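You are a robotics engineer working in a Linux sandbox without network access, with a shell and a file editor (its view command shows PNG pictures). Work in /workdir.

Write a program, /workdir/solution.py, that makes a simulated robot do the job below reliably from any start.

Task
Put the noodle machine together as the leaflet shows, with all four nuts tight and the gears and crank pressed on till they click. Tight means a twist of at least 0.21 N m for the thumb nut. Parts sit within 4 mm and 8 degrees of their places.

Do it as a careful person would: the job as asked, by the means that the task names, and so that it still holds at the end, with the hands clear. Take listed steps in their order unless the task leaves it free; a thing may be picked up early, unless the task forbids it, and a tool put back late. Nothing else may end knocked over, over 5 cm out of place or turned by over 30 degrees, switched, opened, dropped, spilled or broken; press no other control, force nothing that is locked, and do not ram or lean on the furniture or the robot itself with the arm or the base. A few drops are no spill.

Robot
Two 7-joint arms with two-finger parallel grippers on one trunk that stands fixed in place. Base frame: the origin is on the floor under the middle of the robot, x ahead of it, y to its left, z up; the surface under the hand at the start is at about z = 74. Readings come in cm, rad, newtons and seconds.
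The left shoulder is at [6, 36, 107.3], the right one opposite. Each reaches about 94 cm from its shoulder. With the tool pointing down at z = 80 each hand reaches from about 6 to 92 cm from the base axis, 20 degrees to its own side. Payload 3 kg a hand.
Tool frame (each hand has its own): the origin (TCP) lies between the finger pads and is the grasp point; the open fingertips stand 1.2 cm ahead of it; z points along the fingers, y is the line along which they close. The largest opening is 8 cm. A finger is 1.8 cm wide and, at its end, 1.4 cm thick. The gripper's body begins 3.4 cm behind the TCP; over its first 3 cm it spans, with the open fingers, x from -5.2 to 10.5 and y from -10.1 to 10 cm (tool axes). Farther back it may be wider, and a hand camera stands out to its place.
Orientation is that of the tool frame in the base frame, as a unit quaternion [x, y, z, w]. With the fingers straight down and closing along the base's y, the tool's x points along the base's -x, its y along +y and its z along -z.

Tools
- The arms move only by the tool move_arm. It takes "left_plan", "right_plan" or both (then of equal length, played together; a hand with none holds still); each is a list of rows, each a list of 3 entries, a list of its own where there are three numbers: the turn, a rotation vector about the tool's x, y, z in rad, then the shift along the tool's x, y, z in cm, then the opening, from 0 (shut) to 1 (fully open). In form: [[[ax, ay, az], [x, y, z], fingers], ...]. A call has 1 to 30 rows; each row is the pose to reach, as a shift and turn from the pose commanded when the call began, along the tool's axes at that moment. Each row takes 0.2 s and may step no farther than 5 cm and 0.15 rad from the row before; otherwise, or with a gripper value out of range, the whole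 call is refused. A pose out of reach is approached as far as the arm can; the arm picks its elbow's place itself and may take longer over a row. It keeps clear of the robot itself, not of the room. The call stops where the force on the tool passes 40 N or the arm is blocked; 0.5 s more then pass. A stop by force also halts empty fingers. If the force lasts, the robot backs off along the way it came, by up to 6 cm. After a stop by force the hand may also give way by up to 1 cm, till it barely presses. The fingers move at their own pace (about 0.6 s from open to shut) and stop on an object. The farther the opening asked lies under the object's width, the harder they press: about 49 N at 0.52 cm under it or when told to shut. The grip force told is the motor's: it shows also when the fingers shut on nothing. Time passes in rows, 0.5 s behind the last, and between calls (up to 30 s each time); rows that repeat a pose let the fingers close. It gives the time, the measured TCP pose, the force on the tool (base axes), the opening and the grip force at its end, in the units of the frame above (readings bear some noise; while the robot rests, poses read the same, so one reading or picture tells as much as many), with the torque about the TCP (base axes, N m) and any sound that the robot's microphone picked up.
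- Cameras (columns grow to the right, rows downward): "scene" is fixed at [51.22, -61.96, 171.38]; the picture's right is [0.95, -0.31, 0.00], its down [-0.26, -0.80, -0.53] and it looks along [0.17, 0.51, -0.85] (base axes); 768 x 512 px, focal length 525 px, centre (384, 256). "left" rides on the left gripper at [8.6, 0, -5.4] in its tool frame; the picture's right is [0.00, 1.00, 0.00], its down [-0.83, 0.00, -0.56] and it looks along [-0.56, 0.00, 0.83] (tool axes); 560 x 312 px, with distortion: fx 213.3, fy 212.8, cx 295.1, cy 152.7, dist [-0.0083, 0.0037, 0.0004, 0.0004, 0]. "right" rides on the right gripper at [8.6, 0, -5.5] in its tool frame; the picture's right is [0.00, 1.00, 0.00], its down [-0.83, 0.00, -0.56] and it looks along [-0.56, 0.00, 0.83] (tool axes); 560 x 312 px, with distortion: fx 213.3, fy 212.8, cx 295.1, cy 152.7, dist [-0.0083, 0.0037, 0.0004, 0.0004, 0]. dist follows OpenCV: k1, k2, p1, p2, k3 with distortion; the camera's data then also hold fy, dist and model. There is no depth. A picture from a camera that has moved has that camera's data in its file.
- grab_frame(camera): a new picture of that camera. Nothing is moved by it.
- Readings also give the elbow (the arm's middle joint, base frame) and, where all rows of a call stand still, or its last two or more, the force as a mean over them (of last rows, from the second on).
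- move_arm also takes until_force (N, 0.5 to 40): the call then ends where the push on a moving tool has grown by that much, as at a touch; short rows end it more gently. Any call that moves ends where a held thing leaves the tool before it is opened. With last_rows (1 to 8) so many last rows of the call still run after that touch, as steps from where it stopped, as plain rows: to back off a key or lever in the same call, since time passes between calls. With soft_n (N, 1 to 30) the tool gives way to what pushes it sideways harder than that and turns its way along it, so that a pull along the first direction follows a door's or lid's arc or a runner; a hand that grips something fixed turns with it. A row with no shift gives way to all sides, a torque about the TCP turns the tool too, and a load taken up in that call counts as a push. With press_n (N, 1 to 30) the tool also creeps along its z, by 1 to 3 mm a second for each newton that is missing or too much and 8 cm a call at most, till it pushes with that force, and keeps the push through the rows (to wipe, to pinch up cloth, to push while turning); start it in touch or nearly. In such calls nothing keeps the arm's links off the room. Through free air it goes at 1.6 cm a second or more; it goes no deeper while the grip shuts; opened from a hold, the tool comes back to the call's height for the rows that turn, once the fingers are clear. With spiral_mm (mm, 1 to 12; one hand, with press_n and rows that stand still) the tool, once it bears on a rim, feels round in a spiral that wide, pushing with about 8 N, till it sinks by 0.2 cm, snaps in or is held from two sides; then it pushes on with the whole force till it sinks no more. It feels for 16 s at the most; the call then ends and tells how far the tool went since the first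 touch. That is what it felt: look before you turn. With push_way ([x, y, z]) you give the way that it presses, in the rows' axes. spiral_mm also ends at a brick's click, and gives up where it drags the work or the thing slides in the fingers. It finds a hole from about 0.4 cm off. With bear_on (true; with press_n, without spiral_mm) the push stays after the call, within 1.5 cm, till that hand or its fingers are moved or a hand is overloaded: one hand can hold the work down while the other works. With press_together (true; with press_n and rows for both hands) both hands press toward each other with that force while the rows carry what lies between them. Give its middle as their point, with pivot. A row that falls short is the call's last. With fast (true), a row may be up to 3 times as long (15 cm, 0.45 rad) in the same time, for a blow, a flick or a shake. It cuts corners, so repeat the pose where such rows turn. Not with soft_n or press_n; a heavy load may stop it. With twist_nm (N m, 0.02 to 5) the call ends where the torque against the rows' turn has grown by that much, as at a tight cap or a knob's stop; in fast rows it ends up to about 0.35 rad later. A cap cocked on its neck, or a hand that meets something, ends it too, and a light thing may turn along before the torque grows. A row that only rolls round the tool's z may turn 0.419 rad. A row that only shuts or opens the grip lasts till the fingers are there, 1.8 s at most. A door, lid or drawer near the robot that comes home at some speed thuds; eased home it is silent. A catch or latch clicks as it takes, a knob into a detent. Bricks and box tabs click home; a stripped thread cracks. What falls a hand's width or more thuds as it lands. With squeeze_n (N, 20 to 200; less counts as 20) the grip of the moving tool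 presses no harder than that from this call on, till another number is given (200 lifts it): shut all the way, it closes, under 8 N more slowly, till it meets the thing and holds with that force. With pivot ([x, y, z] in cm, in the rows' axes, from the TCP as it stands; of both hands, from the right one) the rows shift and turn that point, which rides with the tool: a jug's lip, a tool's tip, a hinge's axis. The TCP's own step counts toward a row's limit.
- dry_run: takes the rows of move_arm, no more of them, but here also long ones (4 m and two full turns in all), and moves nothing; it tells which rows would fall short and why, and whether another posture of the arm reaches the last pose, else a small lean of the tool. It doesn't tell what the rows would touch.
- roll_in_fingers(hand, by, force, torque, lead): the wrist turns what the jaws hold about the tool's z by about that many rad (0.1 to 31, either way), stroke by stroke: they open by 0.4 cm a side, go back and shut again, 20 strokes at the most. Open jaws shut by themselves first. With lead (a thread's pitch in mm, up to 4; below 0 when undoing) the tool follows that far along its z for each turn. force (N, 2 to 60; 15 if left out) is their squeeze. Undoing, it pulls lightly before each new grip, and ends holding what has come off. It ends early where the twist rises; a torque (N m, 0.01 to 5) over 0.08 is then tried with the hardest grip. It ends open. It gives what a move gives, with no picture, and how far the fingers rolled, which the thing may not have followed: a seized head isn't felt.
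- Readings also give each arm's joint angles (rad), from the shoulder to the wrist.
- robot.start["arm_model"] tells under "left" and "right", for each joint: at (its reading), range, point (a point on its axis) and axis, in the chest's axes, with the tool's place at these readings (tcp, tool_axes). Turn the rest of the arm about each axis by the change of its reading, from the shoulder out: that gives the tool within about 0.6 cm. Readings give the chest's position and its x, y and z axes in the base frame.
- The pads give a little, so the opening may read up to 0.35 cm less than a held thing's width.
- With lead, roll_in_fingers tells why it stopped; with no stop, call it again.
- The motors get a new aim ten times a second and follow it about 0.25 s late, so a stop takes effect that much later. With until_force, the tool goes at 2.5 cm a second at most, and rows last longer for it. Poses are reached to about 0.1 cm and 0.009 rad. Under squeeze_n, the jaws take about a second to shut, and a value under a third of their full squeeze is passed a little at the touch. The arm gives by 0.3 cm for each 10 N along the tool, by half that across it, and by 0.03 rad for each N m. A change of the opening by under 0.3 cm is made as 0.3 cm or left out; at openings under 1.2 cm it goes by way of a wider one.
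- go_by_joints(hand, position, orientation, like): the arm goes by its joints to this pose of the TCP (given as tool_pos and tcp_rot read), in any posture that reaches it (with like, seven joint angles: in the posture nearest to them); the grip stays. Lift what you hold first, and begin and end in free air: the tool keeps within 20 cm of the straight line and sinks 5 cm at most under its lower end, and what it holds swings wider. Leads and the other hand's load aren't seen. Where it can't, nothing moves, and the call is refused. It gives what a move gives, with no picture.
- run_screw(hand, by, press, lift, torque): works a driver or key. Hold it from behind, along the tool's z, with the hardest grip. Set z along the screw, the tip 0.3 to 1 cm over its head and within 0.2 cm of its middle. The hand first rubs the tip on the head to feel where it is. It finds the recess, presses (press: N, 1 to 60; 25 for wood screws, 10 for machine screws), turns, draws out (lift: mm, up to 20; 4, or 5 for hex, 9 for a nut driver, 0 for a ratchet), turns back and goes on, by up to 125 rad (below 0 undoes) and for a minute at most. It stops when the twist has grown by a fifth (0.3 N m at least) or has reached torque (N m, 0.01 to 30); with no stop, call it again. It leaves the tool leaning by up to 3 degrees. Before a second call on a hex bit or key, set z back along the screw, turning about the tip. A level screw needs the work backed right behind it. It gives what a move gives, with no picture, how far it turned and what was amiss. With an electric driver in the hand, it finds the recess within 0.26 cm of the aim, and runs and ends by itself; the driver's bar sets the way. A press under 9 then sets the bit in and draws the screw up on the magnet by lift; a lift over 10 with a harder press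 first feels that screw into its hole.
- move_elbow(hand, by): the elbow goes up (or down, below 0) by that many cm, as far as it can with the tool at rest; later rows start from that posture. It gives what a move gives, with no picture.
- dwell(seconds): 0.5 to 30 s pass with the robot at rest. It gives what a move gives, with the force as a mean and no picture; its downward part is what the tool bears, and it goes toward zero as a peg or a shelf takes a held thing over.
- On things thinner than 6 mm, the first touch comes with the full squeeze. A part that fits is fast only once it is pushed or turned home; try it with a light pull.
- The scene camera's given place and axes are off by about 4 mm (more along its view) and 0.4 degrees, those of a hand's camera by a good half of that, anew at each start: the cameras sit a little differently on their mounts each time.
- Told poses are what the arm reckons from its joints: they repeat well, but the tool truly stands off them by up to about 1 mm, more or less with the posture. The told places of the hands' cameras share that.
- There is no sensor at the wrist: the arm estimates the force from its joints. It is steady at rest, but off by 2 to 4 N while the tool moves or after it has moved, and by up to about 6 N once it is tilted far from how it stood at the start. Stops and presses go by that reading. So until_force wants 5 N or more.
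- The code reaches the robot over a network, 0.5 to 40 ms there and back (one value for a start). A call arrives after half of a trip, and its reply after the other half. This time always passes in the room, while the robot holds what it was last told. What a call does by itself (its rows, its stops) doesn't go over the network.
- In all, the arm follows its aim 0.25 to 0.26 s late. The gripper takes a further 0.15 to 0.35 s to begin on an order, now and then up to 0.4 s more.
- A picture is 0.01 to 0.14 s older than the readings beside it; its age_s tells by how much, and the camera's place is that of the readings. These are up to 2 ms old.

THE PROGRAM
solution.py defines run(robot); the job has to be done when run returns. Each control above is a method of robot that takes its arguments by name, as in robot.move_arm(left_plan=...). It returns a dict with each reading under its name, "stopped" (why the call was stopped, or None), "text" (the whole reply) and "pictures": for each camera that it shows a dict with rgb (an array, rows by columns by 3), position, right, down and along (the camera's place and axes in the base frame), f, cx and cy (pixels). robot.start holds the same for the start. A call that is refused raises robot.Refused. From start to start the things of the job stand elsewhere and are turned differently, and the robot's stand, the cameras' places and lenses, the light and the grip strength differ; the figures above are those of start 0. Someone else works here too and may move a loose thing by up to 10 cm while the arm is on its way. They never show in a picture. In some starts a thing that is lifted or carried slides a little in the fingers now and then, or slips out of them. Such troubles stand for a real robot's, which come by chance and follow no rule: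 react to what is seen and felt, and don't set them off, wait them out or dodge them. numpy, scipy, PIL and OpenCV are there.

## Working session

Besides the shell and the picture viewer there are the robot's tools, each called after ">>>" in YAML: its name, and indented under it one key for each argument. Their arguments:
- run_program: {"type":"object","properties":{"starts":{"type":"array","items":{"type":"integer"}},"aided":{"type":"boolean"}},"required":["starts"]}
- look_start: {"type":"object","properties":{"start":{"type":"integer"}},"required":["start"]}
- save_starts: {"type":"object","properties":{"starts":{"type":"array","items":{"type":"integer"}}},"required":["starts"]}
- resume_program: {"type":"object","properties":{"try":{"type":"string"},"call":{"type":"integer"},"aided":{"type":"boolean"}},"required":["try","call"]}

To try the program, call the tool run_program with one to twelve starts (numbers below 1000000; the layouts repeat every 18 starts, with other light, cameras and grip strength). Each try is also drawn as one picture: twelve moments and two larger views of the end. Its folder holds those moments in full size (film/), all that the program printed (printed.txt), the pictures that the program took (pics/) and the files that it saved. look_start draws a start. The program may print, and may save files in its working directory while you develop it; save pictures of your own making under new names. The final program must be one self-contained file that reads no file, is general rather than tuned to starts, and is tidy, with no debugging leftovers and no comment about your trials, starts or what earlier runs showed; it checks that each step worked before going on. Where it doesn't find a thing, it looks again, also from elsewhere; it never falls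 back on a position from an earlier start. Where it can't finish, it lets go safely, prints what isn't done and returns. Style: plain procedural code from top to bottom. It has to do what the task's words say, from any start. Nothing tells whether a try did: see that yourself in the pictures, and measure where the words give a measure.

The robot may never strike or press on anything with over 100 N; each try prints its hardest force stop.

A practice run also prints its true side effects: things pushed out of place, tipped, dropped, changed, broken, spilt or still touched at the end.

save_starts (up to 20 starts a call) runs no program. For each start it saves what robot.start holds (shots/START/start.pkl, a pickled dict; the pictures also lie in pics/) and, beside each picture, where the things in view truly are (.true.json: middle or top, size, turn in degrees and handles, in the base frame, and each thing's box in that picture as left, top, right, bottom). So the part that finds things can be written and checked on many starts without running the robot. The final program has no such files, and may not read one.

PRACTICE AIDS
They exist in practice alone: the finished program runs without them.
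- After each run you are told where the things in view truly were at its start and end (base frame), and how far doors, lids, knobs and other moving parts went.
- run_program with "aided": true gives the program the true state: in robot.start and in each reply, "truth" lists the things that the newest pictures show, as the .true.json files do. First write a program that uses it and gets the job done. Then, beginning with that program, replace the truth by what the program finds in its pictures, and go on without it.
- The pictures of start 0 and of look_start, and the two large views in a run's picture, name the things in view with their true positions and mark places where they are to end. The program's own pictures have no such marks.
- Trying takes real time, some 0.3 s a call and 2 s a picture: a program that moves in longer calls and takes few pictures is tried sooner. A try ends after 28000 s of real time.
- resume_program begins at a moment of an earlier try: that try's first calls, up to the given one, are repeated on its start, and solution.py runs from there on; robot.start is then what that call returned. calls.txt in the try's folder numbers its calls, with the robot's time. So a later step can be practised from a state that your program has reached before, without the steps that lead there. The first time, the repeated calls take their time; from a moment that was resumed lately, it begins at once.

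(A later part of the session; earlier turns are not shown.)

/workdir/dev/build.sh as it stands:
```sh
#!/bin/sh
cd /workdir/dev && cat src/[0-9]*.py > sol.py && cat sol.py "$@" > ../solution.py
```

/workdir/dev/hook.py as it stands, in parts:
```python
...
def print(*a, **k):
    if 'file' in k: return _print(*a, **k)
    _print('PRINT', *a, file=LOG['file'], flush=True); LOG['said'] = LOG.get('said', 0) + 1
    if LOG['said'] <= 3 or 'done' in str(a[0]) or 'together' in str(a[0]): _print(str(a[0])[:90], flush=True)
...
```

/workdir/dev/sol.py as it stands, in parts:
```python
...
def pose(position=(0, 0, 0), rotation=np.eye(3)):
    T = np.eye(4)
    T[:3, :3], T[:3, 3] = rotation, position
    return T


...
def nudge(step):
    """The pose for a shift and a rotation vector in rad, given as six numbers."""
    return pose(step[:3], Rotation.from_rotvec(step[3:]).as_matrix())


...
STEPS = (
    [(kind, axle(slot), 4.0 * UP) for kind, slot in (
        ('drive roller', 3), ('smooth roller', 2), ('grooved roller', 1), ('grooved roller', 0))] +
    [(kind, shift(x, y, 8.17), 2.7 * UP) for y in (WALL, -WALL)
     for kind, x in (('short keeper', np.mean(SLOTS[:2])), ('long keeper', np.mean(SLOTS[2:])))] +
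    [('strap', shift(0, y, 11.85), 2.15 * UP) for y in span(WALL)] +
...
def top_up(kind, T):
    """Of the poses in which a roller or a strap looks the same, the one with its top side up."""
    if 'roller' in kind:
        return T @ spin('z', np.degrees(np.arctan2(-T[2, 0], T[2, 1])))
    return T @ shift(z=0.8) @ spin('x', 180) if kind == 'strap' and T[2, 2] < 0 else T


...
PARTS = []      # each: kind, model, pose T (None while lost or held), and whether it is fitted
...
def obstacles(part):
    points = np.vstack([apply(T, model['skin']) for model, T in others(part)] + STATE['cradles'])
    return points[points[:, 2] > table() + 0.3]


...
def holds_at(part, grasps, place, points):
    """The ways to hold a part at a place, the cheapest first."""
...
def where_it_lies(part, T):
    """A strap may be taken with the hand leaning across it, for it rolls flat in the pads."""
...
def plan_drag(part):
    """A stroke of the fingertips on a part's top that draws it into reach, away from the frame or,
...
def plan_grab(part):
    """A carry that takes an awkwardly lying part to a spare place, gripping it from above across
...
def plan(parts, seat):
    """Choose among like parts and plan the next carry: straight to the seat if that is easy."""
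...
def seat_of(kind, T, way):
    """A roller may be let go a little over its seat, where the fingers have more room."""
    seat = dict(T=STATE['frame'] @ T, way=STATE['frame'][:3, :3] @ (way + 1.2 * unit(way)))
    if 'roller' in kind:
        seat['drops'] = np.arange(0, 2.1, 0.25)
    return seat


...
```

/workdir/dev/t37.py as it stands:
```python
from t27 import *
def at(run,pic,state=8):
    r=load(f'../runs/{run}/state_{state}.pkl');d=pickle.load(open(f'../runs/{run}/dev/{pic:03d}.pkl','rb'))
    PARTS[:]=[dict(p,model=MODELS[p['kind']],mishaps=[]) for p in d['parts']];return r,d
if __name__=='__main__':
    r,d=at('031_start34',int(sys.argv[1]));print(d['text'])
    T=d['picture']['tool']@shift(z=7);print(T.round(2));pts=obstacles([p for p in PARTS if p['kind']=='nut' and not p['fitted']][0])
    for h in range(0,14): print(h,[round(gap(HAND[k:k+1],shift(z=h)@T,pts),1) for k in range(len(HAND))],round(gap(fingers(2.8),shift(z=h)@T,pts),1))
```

```bash
cd /workdir/dev; for s in 119 120 122; do echo == $s; grep -n -E "spotted|plan |not |drop|DROP" ../runs/038_start$s/log.txt | cut -c1-150 | head -60; done; cat t27.py
```

```text
== 119
3:[41 74s] spotted strap 0.72 [92.14 27.54 75.17  0.02 -0.   98.6 ] w 8.0 
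4:[41 74s] spotted grooved roller 0.69 [58.8  23.15 76.57 89.74 -8.16 -8.16] w 8.0 
5:[41 74s] spotted strap 0.68 [87.57 26.85 75.16  0.03 -0.03 98.54] w 8.0 
6:[41 74s] spotted grooved roller 0.62 [65.5  21.95 76.58 89.75 -8.02 -8.01] w 8.0 
7:[41 74s] spotted smooth roller 0.61 [72.14 20.7  76.99 89.76 -8.12 -8.11] w 8.0 
8:[41 74s] spotted drive roller 0.54 [78.81 19.48 76.99 89.81 -7.95 -7.94] w 8.0 
9:[41 74s] spotted long keeper 0.83 [  60.73  -24.74   73.98    0.03    0.04 -178.21] w 8.0 
10:[41 74s] spotted chute 0.82 [ 86.96 -21.06  73.99   0.02  -0.09   6.4 ] w 8.0 
11:[41 74s] spotted short keeper 0.81 [ 60.66 -28.92  73.98  -0.01   0.04 178.61] w 8.0 
12:[41 74s] spotted nut 0.77 [ 68.41 -29.12  73.98  -0.     0.     0.03] w 8.0 
13:[41 74s] spotted nut 0.76 [ 69.25 -17.15  73.98  -0.    -0.01  -0.03] w 8.0 
14:[41 74s] spotted small gear 0.76 [ 76.08 -22.62  73.98  -0.02  -0.    -0.12] w 8.0 
15:[41 74s] spotted small gear 0.75 [ 75.33 -32.38  73.98   0.01  -0.01  -0.01] w 8.0 
16:[41 74s] spotted nut 0.74 [ 68.06 -41.95  73.98  -0.03  -0.    -0.09] w 8.0 
17:[41 74s] spotted short keeper 0.73 [ 57.82 -15.38  73.98   0.    -0.02 169.73] w 8.0 
18:[41 74s] spotted nut 0.73 [ 74.26 -38.18  73.98  -0.01  -0.02  -0.05] w 8.0 
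19:[41 74s] spotted red gear 0.73 [ 80.94 -44.18  73.98   0.     0.02   0.12] w 8.0 
20:[41 74s] spotted crank 0.69 [  61.84  -41.53   73.98   -0.     -0.02 -103.82] w 8.0 
21:[41 74s] spotted long keeper 0.68 [ 60.62 -34.75  73.98  -0.06  -0.    12.89] w 8.0 
22:[41 74s] spotted black gear 0.64 [ 82.81 -34.42  73.98  -0.01   0.03   0.05] w 8.0 
24:[50 101s] plan drive roller left 0.1 False True [ 75.76  -3.07  81.88 122.1  121.99  10.72] w 8.0 
31:[65 133s] plan smooth roller left 1.9 False True [ 71.    -3.06  82.56 107.33 107.22  33.85] w 4.85 
38:[79 161s] plan grooved roller left 2.1 False True [ 66.48  -3.06  83.08 110.45 110.34  29.61] w 4.83 
41:== DROPPED grooved roller at [69.63 23.14 86.49]
42:PRINT grooved roller: dev drop
54:[108 222s] spotted grooved roller 0.46 [69.05 23.25 76.89 92.49 -7.44 -7.35] w 8.0 
61:[120 257s] spotted grooved roller 0.53 [65.19 21.95 76.6  89.75 -7.64 -7.64] w 8.0 
69:[132 280s] spotted grooved roller 0.46 [69.06 23.24 76.87 92.51 -7.59 -7.21] w 8.0 
76:[144 314s] spotted grooved roller 0.59 [65.19 21.96 76.59 89.68 -7.64 -7.66] w 8.0 
103:[190 421s] spotted grooved roller 0.47 [69.06 23.31 76.87 92.29 -7.66 -7.27] w 8.0 
112:[202 456s] spotted grooved roller 0.53 [65.19 21.97 76.58 89.67 -7.65 -7.66] w 8.0 
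122:[221 496s] spotted grooved roller 0.45 [69.05 23.3  76.86 92.41 -7.64 -7.25] w 8.0 
132:[240 544s] spotted grooved roller 0.49 [69.04 23.27 76.88 92.43 -7.6  -7.24] w 8.0 
161:[302 700s] spotted grooved roller 0.40 [69.06 23.28 76.85 92.38 -7.63 -7.26] w 8.0 
164:[313 728s] plan short keeper left 2.4 False True [  66.23    4.43   85.56   -0.07 -160.02   -0.04] w 8.0 
167:== DROPPED short keeper at [ 61.1  -24.09  82.84]
168:PRINT short keeper: dev drop
177:[339 787s] spotted short keeper 0.69 [  62.7   -23.26   75.01    9.78 -122.52 -122.57] w 8.0 
178:[339 787s] plan short keeper right 1.4 False False [ 70.   -36.    77.08   0.   180.    -0.  ] w 8.0 
182:[353 821s] plan short keeper right 0.3 False True [ 64.83   4.43  85.4    0.08 179.98   0.04] w 6.7 
189:[368 851s] plan long keeper right 0.3 False True [ 73.53   4.42  85.4    0.08 179.98   0.04] w 2.58 
192:== DROPPED long keeper at [ 67.4  -24.87  81.23]
193:PRINT long keeper: dev drop
204:[389 889s] spotted long keeper 0.74 [ 69.19 -24.41  74.    -0.14  -0.08 175.02] w 8.0 
205:[389 889s] plan long keeper right 0.7 False True [ 73.53   4.42  85.4    0.08 179.98   0.04] w 8.0 
208:== DROPPED long keeper at [72.43 -6.76 89.98]
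209:PRINT long keeper: dev drop
242:PRINT a long keeper is not to be found
243:[465 1059s] plan long keeper right 1.1 False True [ 73.53   4.42  85.4    0.08 179.98   0.04] w 8.0 
250:[479 1085s] plan short keeper left 6.7 True True [ 64.82 -10.55  85.4    0.08 179.98   0.04] w 2.58 
294:PRINT a long keeper is not to be found
327:PRINT a long keeper is not to be found
360:[706 1581s] spotted long keeper 0.38 [ 66.3    0.4   74.14  -8.02 -24.52 144.92] w 7.95 
363:[706 1581s] plan strap left 0.6 False True [ 68.96 -10.55  86.83   0.08 179.98   0.04] w 7.95 
367:== DROPPED strap at [78.71  9.67 91.48]
368:PRINT strap: dev drop
377:[727 1631s] spotted strap 0.54 [ 77.94   8.14  73.88 -10.83  -0.74   1.05] w 8.0 
378:[727 1631s] plan drag strap left [-4.45 -0.67  0.  ] False [  91.88   27.5    77.47 -165.97  -12.48  -60.41] w 8.0 
380:[735 1659s] plan strap left 0.3 False True [ 70.3  -10.56  86.83   0.08 179.98   0.04] w 0.0 
393:[762 1708s] spotted strap 0.77 [77.95  8.21 73.96  0.01  0.03  0.9 ] w 8.0 
== 120
3:[41 74s] spotted grooved roller 0.70 [58.35 25.97 76.53 89.76 -6.42 -6.43] w 8.0 
4:[41 74s] spotted strap 0.68 [93.77 23.9  75.13  0.01  0.07 78.78] w 8.0 
5:[41 74s] spotted strap 0.66 [89.24 24.83 75.13 -0.    0.02 78.57] w 8.0 
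6:[41 74s] spotted grooved roller 0.59 [65.12 25.   76.54 89.82 -6.53 -6.53] w 8.0 
7:[41 74s] spotted smooth roller 0.58 [71.79 24.03 76.96 89.83 -6.27 -6.27] w 8.0 
8:[41 74s] spotted drive roller 0.52 [78.51 23.09 76.96 89.84 -6.26 -6.26] w 8.0 
9:[41 74s] spotted short keeper 0.92 [ 57.76 -29.72  73.94  -0.04  -0.01  16.1 ] w 8.0 
10:[41 74s] spotted long keeper 0.88 [ 60.28 -24.98  73.94   0.06  -0.     5.58] w 8.0 
11:[41 74s] spotted chute 0.85 [ 82.67 -27.72  73.95  -0.    -0.01   2.09] w 8.0 
12:[41 74s] spotted small gear 0.83 [ 80.17 -17.87  73.93  -0.01   0.01  -0.06] w 8.0 
13:[41 74s] spotted red gear 0.80 [ 80.71 -47.99  73.93  -0.     0.01   0.18] w 8.0 
14:[41 74s] spotted nut 0.78 [ 65.96 -33.89  73.94  -0.    -0.    -0.01] w 8.0 
15:[41 74s] spotted nut 0.78 [ 68.04 -17.94  73.94   0.     0.    -0.07] w 8.0 
16:[41 74s] spotted small gear 0.77 [ 73.24 -24.75  73.93  -0.     0.    -0.06] w 8.0 
17:[41 74s] spotted nut 0.76 [ 63.34 -42.7   73.94  -0.01  -0.    -0.1 ] w 8.0 
18:[41 74s] spotted nut 0.73 [ 73.76 -19.42  73.93  -0.    -0.    -0.02] w 8.0 
19:[41 74s] spotted crank 0.72 [ 63.23 -47.37  73.94  -0.    -0.01 -97.47] w 8.0 
20:[41 74s] spotted long keeper 0.71 [ 59.15 -36.77  73.94  -0.07  -0.03  33.91] w 8.0 
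21:[41 74s] spotted short keeper 0.71 [ 59.33 -20.28  73.94  -0.03  -0.02  10.42] w 8.0 
22:[41 74s] spotted black gear 0.67 [ 73.83 -38.78  73.94  -0.01   0.     0.07] w 8.0 
24:[50 102s] plan drive roller left 0.1 False True [ 75.73  -3.16  81.83 122.13 121.9   10.6 ] w 8.0 
31:[65 135s] plan smooth roller left 1.9 False True [ 70.97  -3.15  82.51 107.34 107.16  33.73] w 4.85 
35:== DROPPED smooth roller at [71.77 24.06 86.81]
36:PRINT smooth roller: dev drop
48:[93 192s] spotted smooth roller 0.56 [71.79 24.08 76.98 89.76 -6.25 -6.26] w 8.0 
49:[93 192s] plan smooth roller left 2.1 False True [ 70.97  -3.15  82.51 107.34 107.16  33.73] w 8.0 
56:[108 222s] plan grooved roller left 2.1 False True [ 66.45  -3.14  83.03 110.46 110.27  29.49] w 4.85 
59:== DROPPED grooved roller at [58.34 25.97 79.95]
60:PRINT grooved roller: dev drop
68:[128 260s] spotted grooved roller 0.47 [58.32 26.03 76.55 89.28 -6.38 -6.48] w 8.0 
69:[128 260s] plan grooved roller left 2.1 False True [ 66.45  -3.14  83.03 110.46 110.27  29.49] w 8.0 
72:== DROPPED grooved roller at [66.45 -3.02 88.27]
73:PRINT grooved roller: dev drop
82:[146 301s] spotted grooved roller 0.55 [66.62 -3.01 82.82 98.84 -0.1  -0.08] w 8.0 
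83:[146 301s] plan grooved roller left 3.4 False True [ 66.45  -3.14  83.03 110.46 110.27  29.49] w 8.0 
90:[161 344s] plan grooved roller left 3.5 False True [ 62.71  -2.14  82.51 107.34 107.16  33.73] w 4.05 
97:[185 392s] plan short keeper right 1.0 False True [ 64.81   4.35  85.43   0.16 170.    -0.11] w 8.0 
99:PRINT short keeper: it is not where it was
107:[204 428s] spotted short keeper 0.69 [  57.19  -35.83   74.98   20.42 -116.4  -116.48] w 7.95 
108:[204 428s] plan short keeper left 1.7 False True [  66.21    4.35   85.43   -0.18 -170.      0.08] w 7.95 
112:== DROPPED short keeper at [ 59.69 -15.13  92.94]
113:PRINT short keeper: dev drop
130:[242 512s] spotted short keeper 0.66 [ 54.44 -26.01  74.98  83.18  40.31  40.42] w 7.95 
131:[242 512s] plan short keeper right 4.6 False False [  62.52  -22.52   77.24  -46.7  -112.74  -26.96] w 7.95 
141:[260 554s] spotted short keeper 0.70 [  57.21  -35.85   74.98   20.58 -116.26 -116.43] w 7.95 
152:[272 576s] spotted long keeper 0.77 [ 60.86 -27.38  74.99  89.77   4.23   4.27] w 7.95 
153:[272 576s] plan short keeper right 3.3 False False [  63.58  -22.89   75.78   89.35 -141.04   11.7 ] w 7.95 
156:PRINT short keeper: the fingers did not close on it as they should
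165:[294 635s] spotted short keeper 0.68 [  57.21  -35.83   74.98   20.47 -116.32 -116.49] w 8.0 
166:[294 635s] plan short keeper right 4.6 False False [  62.73  -21.73   75.69 -166.56  -29.34  -44.5 ] w 8.0 
169:PRINT short keeper: the fingers did not close on it as they should
178:[316 695s] spotted short keeper 0.71 [  57.17  -35.83   75.     20.31 -116.39 -116.65] w 8.0 
179:[316 695s] plan short keeper right 4.9 False False [  63.58  -22.89   75.78   89.5  -141.05   11.68] w 8.0 
182:PRINT short keeper: the fingers did not close on it as they should
191:[338 754s] spotted short keeper 0.72 [  57.15  -35.85   74.99   20.17 -116.42 -116.72] w 8.0 
192:[338 754s] plan short keeper right 5.8 False False [  63.58  -22.89   75.78   89.36 -141.14   11.63] w 8.0 
196:[352 799s] plan short keeper right 6.7 True True [ 64.81   4.35  85.35   0.18 180.    -0.1 ] w 5.85 
208:[386 894s] plan long keeper right 0.2 False True [ 73.52   4.34  85.35   0.18 180.    -0.1 ] w 2.58 
217:[403 927s] plan short keeper left 6.6 True True [ 64.78 -10.63  85.36   0.18 180.    -0.1 ] w 2.58 
227:[433 1003s] plan long keeper left 7.8 True True [ 73.49 -10.64  85.53 177.19  -0.16  31.25] w 2.58 
== 122
3:[41 74s] spotted strap 0.75 [86.79 21.45 75.2   0.   -0.03 85.21] w 8.0 
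4:[41 74s] spotted grooved roller 0.75 [58.65 27.33 76.6  90.    1.63  1.63] w 8.0 
5:[41 74s] spotted strap 0.73 [91.38 21.06 75.21 -0.03 -0.02 85.36] w 8.0 
6:[41 74s] spotted smooth roller 0.68 [72.24 27.79 77.01 89.99  1.59  1.59] w 8.0 
7:[41 74s] spotted grooved roller 0.66 [65.48 27.58 76.61 90.    1.61  1.61] w 8.0 
8:[41 74s] spotted drive roller 0.59 [79.   28.05 77.02 90.04  1.81  1.81] w 8.0 
9:[41 74s] spotted crank 0.86 [ 57.13 -41.32  74.02  -0.    -0.02 -83.91] w 8.0 
10:[41 74s] spotted chute 0.82 [ 88.81 -32.25  74.02  -0.06  -0.05 167.22] w 8.0 
11:[41 74s] spotted long keeper 0.82 [ 57.52 -25.36  74.02  -0.01  -0.09 170.99] w 8.0 
12:[41 74s] spotted small gear 0.81 [ 79.77 -23.06  74.02  -0.01   0.    -0.13] w 8.0 
13:[41 74s] spotted small gear 0.81 [ 77.09 -29.03  74.01  -0.    -0.01  -0.01] w 8.0 
14:[41 74s] spotted short keeper 0.78 [ 62.35 -30.21  74.02  -0.04  -0.    -0.11] w 8.0 
15:[41 74s] spotted nut 0.78 [ 67.24 -38.66  74.02  -0.01  -0.    -0.06] w 8.0 
16:[41 74s] spotted short keeper 0.77 [ 56.76 -15.68  74.01  -0.03   0.01 173.2 ] w 8.0 
17:[41 74s] spotted nut 0.77 [ 72.58 -35.43  74.02  -0.01  -0.01   0.03] w 8.0 
18:[41 74s] spotted red gear 0.76 [ 70.02 -49.05  74.02  -0.01   0.01  -0.03] w 8.0 
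19:[41 74s] spotted nut 0.75 [ 74.12 -16.44  74.02   0.01  -0.    -0.04] w 8.0 
20:[41 74s] spotted nut 0.74 [ 72.23 -22.92  74.02   0.    -0.    -0.02] w 8.0 
21:[41 74s] spotted black gear 0.72 [ 79.17 -37.24  74.02  -0.01   0.02   0.06] w 8.0 
22:[41 74s] spotted long keeper 0.70 [ 59.21 -35.59  74.02   0.01   0.11 179.95] w 8.0 
24:[50 101s] plan drive roller left 0.1 False True [ 75.7   -2.94  81.92 122.01 122.11  10.74] w 8.0 
31:[66 134s] plan smooth roller left 1.9 False True [ 70.94  -2.95  82.6  107.25 107.33  33.89] w 4.85 
34:== DROPPED smooth roller at [71.44  8.51 91.52]
35:PRINT smooth roller: dev drop
44:[83 170s] spotted smooth roller 0.63 [76.21 14.57 76.27 79.47 50.15 50.18] w 8.0 
45:[83 170s] plan smooth roller left 3.2 False True [ 70.94  -2.95  82.6  107.25 107.33  33.89] w 8.0 
52:[99 208s] plan grooved roller left 2.1 False True [ 66.42  -2.95  83.12 110.37 110.45  29.65] w 4.85 
55:== DROPPED grooved roller at [69.58 27.41 82.52]
56:PRINT grooved roller: dev drop
83:[154 333s] spotted grooved roller 0.47 [69.   27.2  77.04 89.95  1.71  1.7 ] w 8.0 
90:[166 367s] spotted grooved roller 0.45 [65.45 27.59 76.57 89.84  1.64  1.6 ] w 8.0 
125:[228 518s] spotted grooved roller 0.38 [69.07 27.21 76.92 89.23  1.35  1.32] w 8.0 
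135:[249 574s] spotted grooved roller 0.53 [65.42 27.56 76.62 90.07  1.71  1.66] w 8.0 
169:[310 723s] spotted grooved roller 0.36 [69.17 27.27 76.81 88.54  0.84  0.78] w 8.0 
200:[374 887s] spotted grooved roller 0.36 [69.21 27.32 76.76 88.33  0.6   0.51] w 8.0 
207:[388 914s] spotted grooved roller 0.46 [65.43 27.56 76.61 89.95  1.7   1.65] w 8.0 
217:[407 963s] spotted grooved roller 0.55 [65.42 27.56 76.65 90.01  1.73  1.65] w 8.0 
227:[426 1011s] spotted grooved roller 0.53 [65.43 27.58 76.65 89.86  1.65  1.6 ] w 8.0 
230:[435 1037s] plan short keeper right 0.6 False True [ 64.76   4.54  85.44  -0.08 179.98   0.06] w 8.0 
237:[454 1077s] plan long keeper right 0.3 False True [ 73.46   4.54  85.45  -0.08 179.98   0.06] w 2.58 
244:[469 1105s] plan short keeper right 1.5 False True [ 63.37 -10.44  85.43  -0.08 179.98   0.06] w 2.58 
247:== DROPPED short keeper at [ 69.62 -21.55  88.52]
248:PRINT short keeper: dev drop
264:[505 1183s] spotted short keeper 0.74 [ 59.04 -17.44  75.04  30.86 109.43 109.48] w 7.96 
265:[505 1183s] plan short keeper left 6.9 True True [ 64.77 -10.44  85.43  -0.08 179.98   0.06] w 7.96 
278:[537 1263s] plan long keeper right 1.4 False True [  73.47  -10.44   85.52    0.08 -170.02   -0.05] w 2.58 
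286:[556 1303s] plan strap left 0.6 False True [ 68.91 -10.44  86.87  -0.08 179.98   0.06] w 2.6 
289:== DROPPED strap at [86.21 21.27 84.02]
290:PRINT strap: dev drop
298:[580 1351s] spotted strap 0.63 [86.39 20.34 75.19 -0.08 -0.04 88.59] w 8.0 
299:[580 1351s] plan strap left 0.5 False True [ 68.91 -10.44  86.87  -0.08 179.98   0.06] w 8.0 
306:[595 1382s] plan drag strap left [-4.48  0.38 -0.  ] False [ 91.09  21.08  77.48 167.48  -7.    60.96] w 2.32 
308:[602 1400s] plan strap left 0.3 False True [ 68.9    4.54  86.87  -0.08 179.98   0.06] w 0.0 
317:[618 1436s] plan nut right 0.3 False False [ 58.   -20.    75.72 -90.   155.88   0.  ] w 2.27 
320:== DROPPED nut at [ 72.67 -35.49  78.76]
321:PRINT nut: dev drop
331:[642 1490s] spotted nut 0.75 [ 72.61 -35.49  74.02   0.    -0.02  -0.04] w 7.96 
332:[642 1490s] plan nut right 0.3 False False [ 58.   -20.    75.72 -90.   155.88   0.  ] w 7.96 
336:[656 1524s] plan nut left 0.3 False True [  78.88    4.55   88.38 -109.51 -142.84   -0.06] w 3.84 
343:[675 1564s] plan nut right 0.3 False True [  60.26    4.53   88.37 -109.62  142.73    0.03] w 3.97 
from mock import *
import glob,sol
def load(path):
    r=Fake();begin(r);s=pickle.load(open(path,'rb'));STATE.update(s['state']);HANDS.update(s['hands']);PARTS[:]=[dict(p,model=MODELS[p['kind']],mishaps=[]) for p in s['parts']];return r
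def fallen(path):
    kind=path.split('fallen_')[1][:-4].replace('_',' ');load(path)
    return kind,[p for p in PARTS if p['kind']==kind and p['T'] is not None and p['T'][2,2]<0.98][-1]
if __name__=='__main__':
  for path in sorted(glob.glob('../runs/027_*/state_fallen_*.pkl')):
    kind,part=fallen(path);m=part['model'];pts=obstacles(part);st=where_it_lies(part,part['T'])
    seat=seat_of(*next(s for s in STEPS if s[0]==kind));seat['T']=shift(x=100)@seat['T'];t=time.time();c=plan_rescue(part,st,seat,pts)
    print(path[12:-4].replace('/state_fallen',''),middle_of(m,part['T']).round(),'up',part['T'][2,:3].round(1),'holds',len(holds_at(part,m['pinches'],st,pts)),c and (c['hand'],'giver' in c,round(float(c['cost']),1),c['goal']['T'][:2,3].round(),c['goal']['T'][2,2].round(1)),round(time.time()-t),'s',flush=True)
```

```bash
cd /workdir/dev; sh build.sh; sed -n 36,62p ../runs/038_start119/log.txt | cut -c1-140;  sed -n 376,400p ../runs/038_start119/log.txt | cut -c1-140; ls ../runs/038_start119/ ; grep -n "strap" ../runs/038_start120/log.txt | cut -c1-150; cat hook.py | head -60
```

```text
[79 161s] seat smooth roller 0.70 [ 0.03  0.09 -0.02  0.24  0.07 -0.  ] w 4.83 p6
== state 2 at call 79 cpu 11
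[79 161s] plan grooved roller left 2.1 False True [ 66.48  -3.06  83.08 110.45 110.34  29.61] w 4.83 
[81 166s] close grooved roller 0.62 [-0.01  0.02  0.03  0.02  0.08 -0.  ] w 4.53 p7
[84 174s] gripped 43.0 [ 0.01  0.03  0.06  0.07 -0.12 -0.34] w 3.52 
== DROPPED grooved roller at [69.63 23.14 86.49]
PRINT grooved roller: dev drop
[95 193s] search grooved roller  w 8.0 p8
[95 193s] search grooved roller  w 8.0 p9
[95 193s] search grooved roller  w 8.0 p10
[101 204s] close grooved roller 0.57 [-0.31  0.01  0.04 -0.03  0.5  -0.  ] w 8.0 p11
[101 204s] inspect grooved roller [69.29 23.66 75.75  0.    0.    0.  ] w 8.0 p12
[101 204s] inspect grooved roller [69.29 23.66 75.75  0.    0.    0.  ] w 8.0 p13
[101 204s] inspect grooved roller [69.29 23.66 75.75  0.    0.    0.  ] w 8.0 p14
[108 222s] close grooved roller 0.58 [-0.    0.    0.03  0.05  0.03  0.  ] w 8.0 p15
[108 222s] inspect grooved roller [69.69 26.06 75.75  0.    0.    0.  ] w 8.0 p16
[108 222s] inspect grooved roller [69.69 26.06 75.75  0.    0.    0.  ] w 8.0 p17
[108 222s] inspect grooved roller [69.69 26.06 75.75  0.    0.    0.  ] w 8.0 p18
[108 222s] spotted grooved roller 0.46 [69.05 23.25 76.89 92.49 -7.44 -7.35] w 8.0 
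[114 246s] search grooved roller  w 8.0 p19
[114 246s] search grooved roller  w 8.0 p20
[114 246s] search grooved roller  w 8.0 p21
[120 257s] inspect grooved roller [65.05 21.65 75.75  0.    0.    0.  ] w 8.0 p22
[120 257s] inspect grooved roller [65.05 21.65 75.75  0.    0.    0.  ] w 8.0 p23
[120 257s] inspect grooved roller [65.05 21.65 75.75  0.    0.    0.  ] w 8.0 p24
[120 257s] spotted grooved roller 0.53 [65.19 21.95 76.6  89.75 -7.64 -7.64] w 8.0 
[126 269s] search grooved roller  w 8.0 p25
[727 1631s] frame strap  w 8.0 p284
[727 1631s] spotted strap 0.54 [ 77.94   8.14  73.88 -10.83  -0.74   1.05] w 8.0 
[727 1631s] plan drag strap left [-4.45 -0.67  0.  ] False [  91.88   27.5    77.47 -165.97  -12.48  -60.41] w 8.0 
[731 1650s] close strap 0.58 [ 0.01 -0.   -0.02 -0.04  0.01 -0.05] w 0.0 p285
[735 1659s] plan strap left 0.3 False True [ 70.3  -10.56  86.83   0.08 179.98   0.04] w 0.0 
[737 1664s] close strap 0.58 [-0.07 -0.04 -0.01 -0.05 -0.01 -1.91] w 2.8 p286
[740 1671s] gripped 42.6 [-0.04 -0.05 -0.03  0.05 -0.08  0.1 ] w 1.85 
[744 1679s] held strap 0.76 [ 0.    0.02  0.11 -0.03 -0.46  0.15] w 1.85 p287
[746 1684s] short -0.22 [-0.06 -0.01  0.22 -0.17  0.24 -0.32] w 1.77 
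[750 1688s] seat strap 0.76 [ 0.1  -0.07 -0.21  0.15  1.39  0.34] w 2.27 p288
== state 9 at call 750 cpu 258
[756 1699s] search strap  w 8.0 p289
[756 1699s] search strap  w 8.0 p290
[756 1699s] search strap  w 8.0 p291
[762 1708s] inspect strap [77.14  8.54 74.88  0.    0.    0.  ] w 8.0 p292
[762 1708s] inspect strap [77.14  8.54 74.88  0.    0.    0.  ] w 8.0 p293
[762 1708s] inspect strap [77.14  8.54 74.88  0.    0.    0.  ] w 8.0 p294
[762 1708s] spotted strap 0.77 [77.95  8.21 73.96  0.01  0.03  0.9 ] w 8.0 
[768 1719s] search strap  w 8.0 p295
[768 1719s] search strap  w 8.0 p296
[768 1719s] search strap  w 8.0 p297
[774 1728s] inspect strap [78.35  8.21 74.88  0.    0.    0.  ] w 8.0 p298
[774 1728s] inspect strap [78.35  8.21 74.88  0.    0.    0.  ] w 8.0 p299
[774 1728s] inspect strap [78.35  8.21 74.88  0.    0.    0.  ] w 8.0 p300
[774 1728s] spotted strap 0.78 [77.96  8.22 73.96  0.   -0.02  0.93] w 8.0 
calls.txt
dev
film
film.png
joints.txt
log.txt
pics
printed.txt
solution.py
state_0.pkl
state_1.pkl
state_10.pkl
state_11.pkl
state_12.pkl
state_13.pkl
state_14.pkl
state_15.pkl
state_16.pkl
state_17.pkl
state_2.pkl
state_3.pkl
state_4.pkl
state_5.pkl
state_6.pkl
state_7.pkl
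state_8.pkl
state_9.pkl
4:[41 74s] spotted strap 0.68 [93.77 23.9  75.13  0.01  0.07 78.78] w 8.0 
5:[41 74s] spotted strap 0.66 [89.24 24.83 75.13 -0.    0.02 78.57] w 8.0 
323:[604 1287s] plan strap left 0.6 False True [ 68.93 -10.63  86.8  179.94  -0.18   0.  ] w 2.58 
324:[607 1294s] close strap 0.47 [-0.06  0.   -0.01 -0.05 -0.   -0.12] w 2.88 p146
327:== DROPPED strap at [88.42 23.31 86.19]
328:PRINT strap: dev drop
329:[620 1318s] search strap  w 8.0 p147
330:[620 1318s] search strap  w 8.0 p148
331:[620 1318s] search strap  w 8.0 p149
332:[626 1329s] inspect strap [84.02 25.27 74.34  0.    0.    0.  ] w 8.0 p150
333:[626 1329s] inspect strap [84.02 25.27 74.34  0.    0.    0.  ] w 8.0 p151
334:[626 1329s] inspect strap [84.02 25.27 74.34  0.    0.    0.  ] w 8.0 p152
335:[626 1329s] spotted strap 0.52 [83.86 25.18 74.42  6.06  6.78 71.21] w 8.0 
336:[626 1329s] plan drag strap left [-4.41  0.88  0.  ] False [ 93.52  23.96  77.43 164.84 -16.19  60.  ] w 8.0 
337:[629 1342s] close strap 0.65 [-0.03 -0.02 -0.   -0.07 -0.   -0.22] w 0.0 p153
338:[633 1351s] plan strap left 0.7 False True [ 68.93 -10.63  87.1    0.18 180.    -0.1 ] w 0.0 
339:[635 1356s] close strap 0.50 [-0.05 -0.27 -0.02 -0.01  0.06 -5.96] w 2.8 p154
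341:[642 1372s] held strap 0.80 [ 0.    0.01  0.06 -0.02  0.89 -0.14] w 1.88 p155
342:== DROPPED strap at [ 68.94 -10.52  89.93]
343:PRINT strap: dev drop
344:[655 1395s] frame strap  w 8.0 p156
345:[655 1395s] frame strap  w 8.0 p157
346:[655 1395s] frame strap  w 8.0 p158
347:[655 1395s] frame strap  w 8.0 p159
348:[655 1395s] frame strap  w 8.0 p160
349:[655 1395s] frame strap  w 8.0 p161
350:[655 1395s] frame strap  w 8.0 p162
351:[655 1395s] frame strap  w 8.0 p163
352:[655 1395s] spotted strap 0.56 [ 69.64 -10.3   86.8   11.56  -2.18 178.27] w 8.0 
353:[655 1395s] plan strap left 1.5 False True [ 68.93 -10.63  86.8    0.18 180.    -0.1 ] w 8.0 
354:[657 1408s] close strap 0.61 [-0.01 -0.01 -0.02  0.03 -0.01  0.27] w 2.8 p164
356:[663 1419s] held strap 0.80 [ 0.02 -0.01  0.1   0.01  0.04  0.15] w 1.88 p165
360:[670 1432s] seat strap 0.81 [ 0.16 -0.   -0.15  0.06 -0.53  0.52] w 2.27 p166
362:[676 1442s] search strap  w 7.95 p167
363:[676 1442s] search strap  w 7.95 p168
364:[676 1442s] search strap  w 7.95 p169
365:[682 1453s] inspect strap [83.86 25.58 74.84  0.    0.    0.  ] w 7.95 p170
366:[682 1453s] inspect strap [83.86 25.58 74.84  0.    0.    0.  ] w 7.95 p171
367:[682 1453s] inspect strap [83.86 25.58 74.84  0.    0.    0.  ] w 7.95 p172
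368:[682 1453s] spotted strap 0.53 [  84.     25.17   75.18  101.42 -141.48   -7.17] w 7.95 
369:[688 1468s] search strap  w 7.95 p173
370:[688 1468s] search strap  w 7.95 p174
371:[688 1468s] search strap  w 7.95 p175
372:[694 1479s] inspect strap [84.   25.17 74.34  0.    0.    0.  ] w 7.95 p176
373:[694 1479s] inspect strap [84.   25.17 74.34  0.    0.    0.  ] w 7.95 p177
374:[694 1479s] inspect strap [84.   25.17 74.34  0.    0.    0.  ] w 7.95 p178
375:[694 1479s] spotted strap 0.52 [  83.98   25.17   75.19  101.31 -141.33   -7.61] w 7.95 
376:== GAVE UP strap [([83.9, 25.2, 74.9], 170), ([69.6, -10.5, 86.3], 0)]


# ---- development hook: logging, saved pictures and states (not part of the final program)
import sys, pickle, time, traceback, os
np.set_printoptions(precision=2, suppress=True, linewidth=200)
LOG = dict(n=0, pics=0, file=open('log.txt', 'w'), joints=open('joints.txt', 'w'))
def log(*a): print(*a, file=LOG['file'], flush=True)
def six(T): return np.r_[T[:3, 3], np.degrees(rotvec(T))]
def slim(p): return {k: p[k] for k in ('tool', 'lens', 'opening', 'dist', 'focal', 'centre')} | dict(image=np.clip(p['image'], 0, 255).astype(np.uint8))
def bare(part): return {k: v for k, v in part.items() if k != 'model'}
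def note(text, T=None, picture=None, fitted=None):
    tag = ''
    if picture is not None:
        LOG['pics'] += 1; tag = f"p{LOG['pics']}"; os.makedirs('dev', exist_ok=True)
        pickle.dump(dict(text=text, picture=slim(picture), T=fitted, parts=[bare(p) for p in PARTS], frame=STATE['frame'], hand=STATE['hand'],
                         frames={h: HANDS[h].get('frame') for h in HANDS}, truth=STATE['readings'].get('truth')), open(f"dev/{LOG['pics']:03d}.pkl", 'wb'))
    log(f"[{LOG['n']} {STATE['readings']['clock']:.0f}s]", text, '' if T is None else six(T), 'w', reading(STATE['hand'], 'grip_width'), tag)
def extra(r):
    return ' | '.join(l for l in r['text'].split('\n') if l and not l.startswith(('stops so far', 'hardest press', 'clock', 'left_', 'right_', 'chest', 'left joints allow', 'right joints allow', 'picture')))
_call = call
LIMIT = dict(real=4200, start=time.time())
def call(name, **kw):
    if time.time() - LIMIT['start'] > LIMIT['real']: log('WATCHDOG'); os._exit(0)
    LOG['n'] += 1; r = _call(name, **kw); e = extra(r) if name != 'grab_frame' else ''; h = STATE['hand']
    if name != 'grab_frame' and name != 'dry_run': _print(LOG['n'], h, six(tool(h)), reading('left', 'joint angles'), reading('right', 'joint angles'), file=LOG['joints'], flush=True)
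    if name == 'dry_run' and 'short' in e: e = e[:60] + ' ... ' + e[-150:]
    if name == 'go_by_joints': e += ' UNWOUND'
    if e and 'as much as was asked' not in e or 'heard' in e: log(f"   [{LOG['n']}]", name, reading(h, 'tool_pos'), reading(h, 'ft_force'), reading(h, 'grip_width'), e[:260])
    return r
_print = print
def print(*a, **k):
    if 'file' in k: return _print(*a, **k)
    _print('PRINT', *a, file=LOG['file'], flush=True); LOG['said'] = LOG.get('said', 0) + 1
    if LOG['said'] <= 3 or 'done' in str(a[0]) or 'together' in str(a[0]): _print(str(a[0])[:90], flush=True)
def save_state(tag):
    pickle.dump(dict(n=LOG['n'], state={k: v for k, v in STATE.items() if k not in ('robot', 'readings', 'load', 'background')}, hands=HANDS, parts=[bare(p) for p in PARTS]), open(f'state_{tag}.pkl', 'wb'))
    log(f"== state {tag} at call {LOG['n']} cpu {time.process_time():.0f}")
def load_state(robot, path):
    path = path.replace("..", "/workdir/runs")
    begin(robot); s = pickle.load(open(path, 'rb')); STATE.update(s['state']); HANDS.update(s['hands']); LOG['n'] = s['n']
    PARTS[:] = [dict(p, model=MODELS[p['kind']], mishaps=[]) for p in s['parts']]
_do_step = do_step
def do_step(*step):
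    save_state(sum(p['fitted'] for p in PARTS)); return _do_step(*step)
import signal
def _alarm(*a):
    log('WATCHDOG alarm'); traceback.print_stack(file=LOG['file']); LOG['file'].flush(); os._exit(0)
signal.signal(signal.SIGALRM, _alarm)
def limit(seconds):
    LIMIT.update(real=seconds, start=time.time()); signal.alarm(int(seconds) + 60)
limit(7000)
```

```bash
cd /workdir/dev; sed -n 1,225p src/20_models.py
```

```text
# ------------------------------------------------------------------ the things

SIDES = (-1, 1)
DOWN = spin('y', 180)                    # the tool points down, its camera toward the robot
SLOTS = (-6.67, -2.96, 1.59, 6.19)       # along the frame, from the front
WALL, STUD = 7.49, 9.31                  # the studs stand at (+-STUD, +-WALL) of the frame
LYING = spin('x', 90)                    # a roller's z, its long end, points to the right
ROUND = [spin('z', angle) for angle in range(0, 360, 15)]
TWO_WAYS = [np.eye(4), spin('z', 180)]


def resting(surface, tip):
    """The pose of a part that stands on the origin, tipped in a given way."""
    points = apply(tip, surface)
    return pose(-np.r_[points.mean(0)[:2], points[:, 2].min()]) @ tip


def make_model(colour, solids, grasps, pinches=(), holes=(), plain=(), turns=(np.eye(4),),
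               tips=(np.eye(4),), raised=0):
    """A part. Its plain solids show neither its colour nor sharp edges, and its turns leave it the
    same. Its tips are the ways in which it can lie on the table; it is laid out in the first of
    them, raised on a rest or not. Its grasps seat it, its pinches serve when it has fallen."""
    coloured = np.array(solids)
    solids = np.vstack([coloured, *plain])
    surface = skin(solids, 0.45)
    rests = [resting(surface, tip) for tip in tips]
    return dict(colour=colour, coloured=coloured, solids=solids, skin=surface, turns=turns,
                edges=np.vstack([sharp_edges(coloured), *holes]), rods=coloured[coloured[:, 15] > 0],
                upright=rests[0], rests=[shift(z=raised) @ rests[0]] * (raised > 0) + rests,
                grasps=sorted(grasps, key=lambda grasp: grasp['cost']),
                pinches=sorted(pinches, key=lambda grasp: grasp['cost']))


def make_grasp(point, width, yaw=0, lean=0, cost=0, seats=True):
    """The tool's pose on a part. A positive lean lowers the camera's side of the hand.
    A grasp that does not seat the part serves only to shift it on the table."""
    return dict(tool=pose(point) @ spin('z', yaw) @ spin('y', -lean) @ DOWN, width=width,
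                cost=cost + abs(lean) / 30, seats=seats)


def make_pinches(point, width, turn=np.eye(4)):
    """Grasps from all round the line through a point that runs along the y of a turn."""
    return [dict(tool=pose(point) @ turn @ spin('y', angle) @ way @ shift(z=-back), width=width,
                 cost=1 + back, seats=False)
            for angle in range(0, 360, 15) for way in TWO_WAYS for back in (0, 0.45, 0.85)]


def frame_model():
    """The frame's corners are chamfered, so only the edges that show true are listed."""
    ends = [-10.68] + [x + side * 0.65 for x in SLOTS for side in SIDES] + [10.68]
    solids = [box((-11.57, 15.0), span(9.83), (0, 0.5)), box((11.02, 14.3), span(5.45), (0, 9.74)),
              box((-10.8, -9.8), span(6.9), (0, 4))]
    lines = [((x, -y, z), (x, y, z)) for x, y, z in
             ((-11.57, 9.8, 0.5), (15.0, 9.8, 0.5), (11.02, 5.45, 9.74), (14.3, 5.45, 9.74))]
    rods = []
    for side in SIDES:
        wall = span(0.68, side * WALL)
        solids.append(box(span(10.68), wall, (0, 6.89)))
        rods += [rod(0.294, (11.1, 13.6), x, side * WALL) for x in span(STUD)]
        rods.append(rod(0.383, (9.74, 11.05), 12.6, side * 3.5))
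        solids += [rod(0.294, (10.9, 14), x, side * WALL) for x in span(STUD)]
        solids.append(rod(0.383, (9.74, 11.25), 12.6, side * 3.5))
        lines += [((-11, side * 9.83, 0.5), (14.5, side * 9.83, 0.5)),
                  ((11.02, side * 5.45, 9.74), (14.3, side * 5.45, 9.74))]
        lines += [((x, side * 8.17, 1.5), (x, side * 8.17, 6.89)) for x in span(10.68)]
        lines += [((x - 0.65, y, 6.89), (x + 0.65, y, 6.89)) for x in SLOTS for y in wall]
        lines += [((x, y, 6.89), (x, y, 10.65)) for x in ends for y in wall]
        for a, b in zip(ends[::2], ends[1::2]):
            solids.append(box((a, b), wall, (6.8, 10.9)))
            lines += [((a + 0.25, y, 10.9), (b - 0.25, y, 10.9)) for y in span(0.57, side * WALL)]
    edges = [line(start, end, 0.45) for start, end in lines]
    edges += [ring(0.385, 11.25, 12.6, y) for y in span(3.5)]
    return dict(colour='green', solids=np.array(solids), edges=np.vstack(edges), rods=rods,
                skin=skin(np.array(solids), 0.5))


def roller_model(colour, radius, long_end, cradle):
    solids = [rod(radius, span(6.52)), rod(0.585, (-8.68, -6.52)), rod(0.585, (6.52, long_end))]
    grasps = [make_grasp((0, -y * np.sign(yaw), 0.4), 2 * radius, yaw, cost=y + (yaw > 0))
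              for yaw in (-90, 90) for y in (0, 0.5, 1)]
    grasps += [make_grasp((0, y, 0.4), 2 * radius, yaw, lean, cost=4 + abs(y))
               for yaw in (-90, 90) for y in (0, -2, 2) for lean in (0, 15, -15, 30, -30)]
    for grasp in grasps:
        grasp['tool'] = inverse(LYING) @ grasp['tool']
    return make_model(colour, solids, grasps, turns=[spin('z', a) for a in range(-35, 36, 5)],
                      tips=[LYING], raised=cradle - radius)


def keeper_model(colour, half, legs):
    solids = [box(span(half), span(1.02), (2.08, 3.68))]
    solids += [box(span(0.59, x), span(0.61), (0, 2.08)) for x in span(legs)]
    leans = (0, 10, -10, 20, -20, 30, -30, -40)
    grasps = [make_grasp((x, 0, 3.25 + 0.008 * abs(lean)), 2.04, 0, lean, cost=abs(x) / 2)
              for x in (0, -1.4, 1.4) for lean in leans]
    grasps += [make_grasp((0, 0, 3.1), 2 * half, 90, lean, cost=1, seats=False) for lean in leans]
    pinches = make_pinches((0, 0, 2.88), 2 * half, spin('z', 90)) + make_pinches((1.4, 0, 2.88), 2.04)
    pinches += make_pinches((legs, 0, 1.84), 3.68, LYING)
    pinches += make_pinches((0, 0, 1.0), 2 * legs + 1.18, spin('z', 90))
    return make_model(colour, solids, grasps, pinches, turns=TWO_WAYS,
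                      tips=[np.eye(4), LYING, spin('x', 180), spin('y', 90)])


def strap_model():
    grasps = [make_grasp((x, 0, height + 0.012 * abs(lean)), 1.8, 0, lean, cost=height - 1)
              for x in span(0.67) for height in (1.0, 1.3) for lean in (0, 8, -8)]
    pinches = [pinch for x in span(5) for pinch in make_pinches((x, 0, 0.4), 0.8, LYING)]
    return make_model('black', [box(span(10.57), span(0.9), (0, 0.8))], grasps, pinches, turns=TWO_WAYS,
                      holes=[ring(0.38, 0.8, x) for x in span(STUD)], tips=[np.eye(4), LYING], raised=1.2)


def nut_model():
    grasps = [make_grasp((0, 0, 1.7), 2.8, 0, lean, cost=abs(lean) / 3) for lean in (0, -3, 3)]
    grasps += [make_grasp((0, 0, 1.7 + 0.004 * abs(lean)), 2.8, 0, lean, seats=False)
               for lean in (10, -10, 20, -20, -30, -40)]
    return make_model('grey', [rod(1.41, (0.6, 1.6)), rod(0.71, (0, 0.6))], grasps,
                      make_pinches((0, 0, 1.1), 2.8), holes=[ring(0.34, 1.6), ring(0.34, 0)],
                      turns=ROUND, tips=[spin('x', tip) for tip in (0, 41, 90, 180)])


def hub_grasps(height, yaws=(0,)):
    """Leaning grasps keep the wrist off the table once the hub's axis lies level."""
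    return [make_grasp((0, 0, height + 0.01 * abs(lean)), 2.1, yaw, lean, abs(yaw) / 60, lean > 0)
            for yaw in yaws for lean in (0, 10, 15, 20, 25, 30, -10, -20, -30, -40)]


def gear_model(colour, radius):
    askew = 180 - np.degrees(np.arctan2(1.38, radius - 0.95))
    return make_model(colour, [rod(1.03, (0.8, 2.18)), rod(radius, (0, 0.8))], hub_grasps(2.2),
                      make_pinches((0, 0, 0.4), 2 * radius + 0.1), holes=[ring(0.63, 2.18), ring(0.63, 0)],
                      turns=ROUND, tips=[spin('x', tip) for tip in (0, 90, askew, 180)])


def crank_model():
    pinches = make_pinches((5.1, 0, 4), 1.84, spin('z', 90)) + make_pinches((2.7, 0, 0.25), 0.5, LYING)
    return make_model('green', [rod(1.08, (0, 1.68)), box((0, 5.8), span(0.8), (0, 0.5))],
                      hub_grasps(1.8, (0, 15, -15, 30, -30)), pinches, holes=[ring(0.64, 1.68), ring(0.64, 0)],
                      plain=[rod(0.92, (0.5, 6.2), 5.1)], tips=[spin('x', tip) for tip in (0, 90, -90)])


def chute_model():
    solids = [box(span(3.6), span(5.62), (0, 0.35))]
    solids += [box(span(3.6), span(0.19, y), (0, 2.38)) for y in span(5.81)]
    grasps = [make_grasp((x, -5.81, 2.3), 0.38, yaw, lean, cost=abs(x) / 2) for x in (0, -1, 1)
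              for yaw in (0, 180) for lean in (0, 8, -8, 16, -16, 24, -24, -32, -40)]
    return make_model('grey', solids, grasps, make_pinches((0, 0, 0.18), 7.2, spin('z', 90)), turns=TWO_WAYS,
                      holes=[ring(0.46, z, 0, y) for y in span(3.5) for z in (0, 0.35)],
                      tips=[np.eye(4), spin('x', 180)])


FRAME = frame_model()
CRADLE = skin(np.array([box(span(3.4), span(7.5), (0, 0.8)),        # the board and chocks under a roller
                        *(box(span(0.3, x), span(0.5, y), (0.8, 1.7)) for x in span(1.9) for y in span(5.4))]), 0.6)
MODELS = {
    'drive roller': roller_model('grey', 2.19, 12.75, 3.0),
    'smooth roller': roller_model('grey', 2.19, 10.5, 3.0),
    'grooved roller': roller_model('gold', 1.77, 10.5, 2.6),
    'short keeper': keeper_model('gold', 2.85, 1.857),
    'long keeper': keeper_model('grey', 3.27, 2.316),
    'strap': strap_model(),
    'nut': nut_model(),
    'red gear': gear_model('red', 2.3),
    'black gear': gear_model('black', 2.3),
    'small gear': gear_model('grey', 1.75),
    'crank': crank_model(),
    'chute': chute_model(),
}


def axle(slot, out=0):
    return shift(SLOTS[slot], 0, 7.5) @ LYING @ shift(z=out)


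# The leaflet's steps: the part, its seat in the frame and the way out of it to free air.
UP, RIGHT = np.array([0, 0, 1.0]), np.array([0, -1.0, 0])
STEPS = (
    [(kind, axle(slot), 4.0 * UP) for kind, slot in (
        ('drive roller', 3), ('smooth roller', 2), ('grooved roller', 1), ('grooved roller', 0))] +
    [(kind, shift(x, y, 8.17), 2.7 * UP) for y in (WALL, -WALL)
     for kind, x in (('short keeper', np.mean(SLOTS[:2])), ('long keeper', np.mean(SLOTS[2:])))] +
    [('strap', shift(0, y, 11.85), 2.15 * UP) for y in span(WALL)] +
    [('nut', shift(x, y, 12.65), 1.35 * UP) for y in (WALL, -WALL) for x in (STUD, -STUD)] +
    [('red gear', axle(3, 8.25), 4.65 * RIGHT), ('black gear', axle(2, 8.25), 2.45 * RIGHT),
     ('small gear', axle(1, 8.25), 2.45 * RIGHT), ('small gear', axle(0, 8.25), 2.45 * RIGHT),
     ('crank', axle(3, 10.7) @ spin('z', -90), 2.2 * RIGHT),
     ('chute', shift(12.6, 0, 9.95), 1.3 * UP)])


# ------------------------------------------------------------------ the robot's hand

PLAY = 1.0              # the fingers open this much wider than a part to take it
RELEASE = 0.5           # and this much to let it go in its seat
SHOULDERS = {'left': np.array([6, 36, 107.3]), 'right': np.array([6, -36, 107.3])}
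LENS = pose(rotation=np.array([[0, -0.8271, -0.5621], [1, 0, 0], [0, -0.5621, 0.8271]]))
CAMERAS = {'left': shift(8.585, 0, -5.5) @ LENS, 'right': shift(8.565, 0, -5.4) @ LENS}
HAND = np.array([
    box(span(2.1), span(10.1), (-10.8, -3.4)), box((-5.2, 0), span(1.8), (-8.1, -4.5)),
    box((7.6, 11.4), span(1.3), (-8.3, -5)), box((0, 8.3), span(1), (-10, -7)),
    rod(3.2, (-10.8, -7)), rod(4.6, (-16, -10.8)), rod(6, (-28, -16)),
    box((0, 7), (-7, 0), (-15, -11.3))])


def fingers(opening):
    one = [box(span(0.9), (0, 1.4), (-0.7, 1.2)), box(span(0.9), (0.9, 2.7), (-3.4, -2.2)),
           *moved(shift(0, 1.4, 0) @ spin('x', 32), box(span(0.9), (-1.0, 0), (-2.7, 0)))]
    return np.vstack([moved(turn @ shift(y=opening / 2), one) for turn in TWO_WAYS])


def whole_hand(width):
    """The hand with the room that its fingers need to take a thing of that width."""
    return np.vstack([HAND, fingers(width), fingers(width + PLAY)])


def finger_model():
    """The edges that the hand's camera sees on the wide open fingers."""
    ends = [((0.9, 4.2, 0.964), (0.9, 5.3, 0.964)), ((0.9, 4.92, -0.59), (0.9, 4.92, 0.96)),
            ((0.9, 5.411, -0.49), (0.9, 5.411, 0.96)), ((-0.748, 4.05, -0.586), (-0.748, 4.75, -0.586)),
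            ((-0.9, 4.767, -0.586), (0.9, 4.767, -0.586)), ((0.9, 5.348, -0.3), (0.9, 6.199, -1.5)),
            ((-0.9, 4.658, -0.3), (-0.9, 5.271, -1.5))]
    edges = np.vstack([line(start, end, 0.17) for start, end in ends])
    return dict(edges=np.vstack([edges, edges * [1, -1, 1, 1, -1, 1]]), rods=[])


FINGERS = finger_model()
```

```bash
cd /workdir/dev; cat > t50.py <<'E'
from t37 import *
def show(run,pic,state,kind,Ts=None):
    r,d=at(run,pic,state)
    ps=[p for p in PARTS if p['kind']==kind and not p['fitted']]
    for p,T in zip([p for p in ps if p['T'] is None],Ts or []): p['T']=nudge(np.r_[T[:3],np.radians(T[3:])]) if False else pose(T[:3],Rotation.from_rotvec(np.radians(T[3:])).as_matrix())
    ps=[p for p in ps if p['T'] is not None]
    n=sum(p['fitted'] for p in PARTS)
    seat=seat_of(*[s for s in STEPS if s[0]==kind][-1])
    for p in ps:
        p['T']=top_up(kind,p['T'])
        m=p['model'];pts=obstacles(p);st=where_it_lies(p,p['T'])
        print(run,kind,p['T'][:3,3].round(1),p['T'][:3,2].round(2),'grasps',len(holds_at(p,m['grasps'],st,pts)),'pinches',len(holds_at(p,m['pinches'],st,pts)))
        t=time.time();c=plan([p],seat);print('  plan',c and (c['hand'],c['cost'],'giver' in c),round(time.time()-t))
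        t=time.time();c=plan_drag(p);print('  drag',c and (c['hand'],c['way'].round(1),c['touch'][:3,2:].T.round(2).tolist()),round(time.time()-t))
        t=time.time();c=plan_grab(p);print('  grab',c and (c['hand'],c['cost']),round(time.time()-t))
    return ps
if __name__=='__main__':
    show('038_start119',294,9,'strap',[np.array([77.95,8.21,73.96,0.01,0.03,0.9])])
    show('038_start120',172,9,'strap',[np.array([84,25.17,75.18,101.42,-141.48,-7.17])])
    show('038_start119',24,2,'grooved roller',[np.array([65.19,21.95,76.6,89.75,-7.64,-7.64]),np.array([69.05,23.25,76.89,92.49,-7.44,-7.35])])
E
OMP_NUM_THREADS=1 timeout 500 python3 t50.py; cat t45.py
```

```text
038_start119 strap [78.   8.2 74. ] [ 0. -0.  1.] grasps 0 pinches 0
  plan None 0
  drag None 0
  grab None 1
038_start120 strap [83.9 25.2 74.4] [ 0.13 -0.01  0.99] grasps 0 pinches 0
  plan None 0
  drag None 0
  grab None 1
038_start119 grooved roller [65.2 22.  76.6] [-0.17 -0.99  0.  ] grasps 0 pinches 0
  plan None 1
  drag None 0
  grab None 4
038_start119 grooved roller [69.  23.2 76.9] [-0.16 -0.99 -0.05] grasps 0 pinches 0
  plan None 1
  drag None 0
  grab None 4
from t37 import *
run=sys.argv[1];ims=[]
for k in eval(sys.argv[2]):
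    d=pickle.load(open(f'../runs/{run}/dev/{k:03d}.pkl','rb'));ims.append(cv2.resize(d['picture']['image'][...,::-1],None,fx=1.4,fy=1.4,interpolation=cv2.INTER_CUBIC))
cv2.imwrite('/workdir/pics/a.png',np.vstack([np.hstack(ims[i:i+2]) for i in range(0,len(ims),2)]))
```

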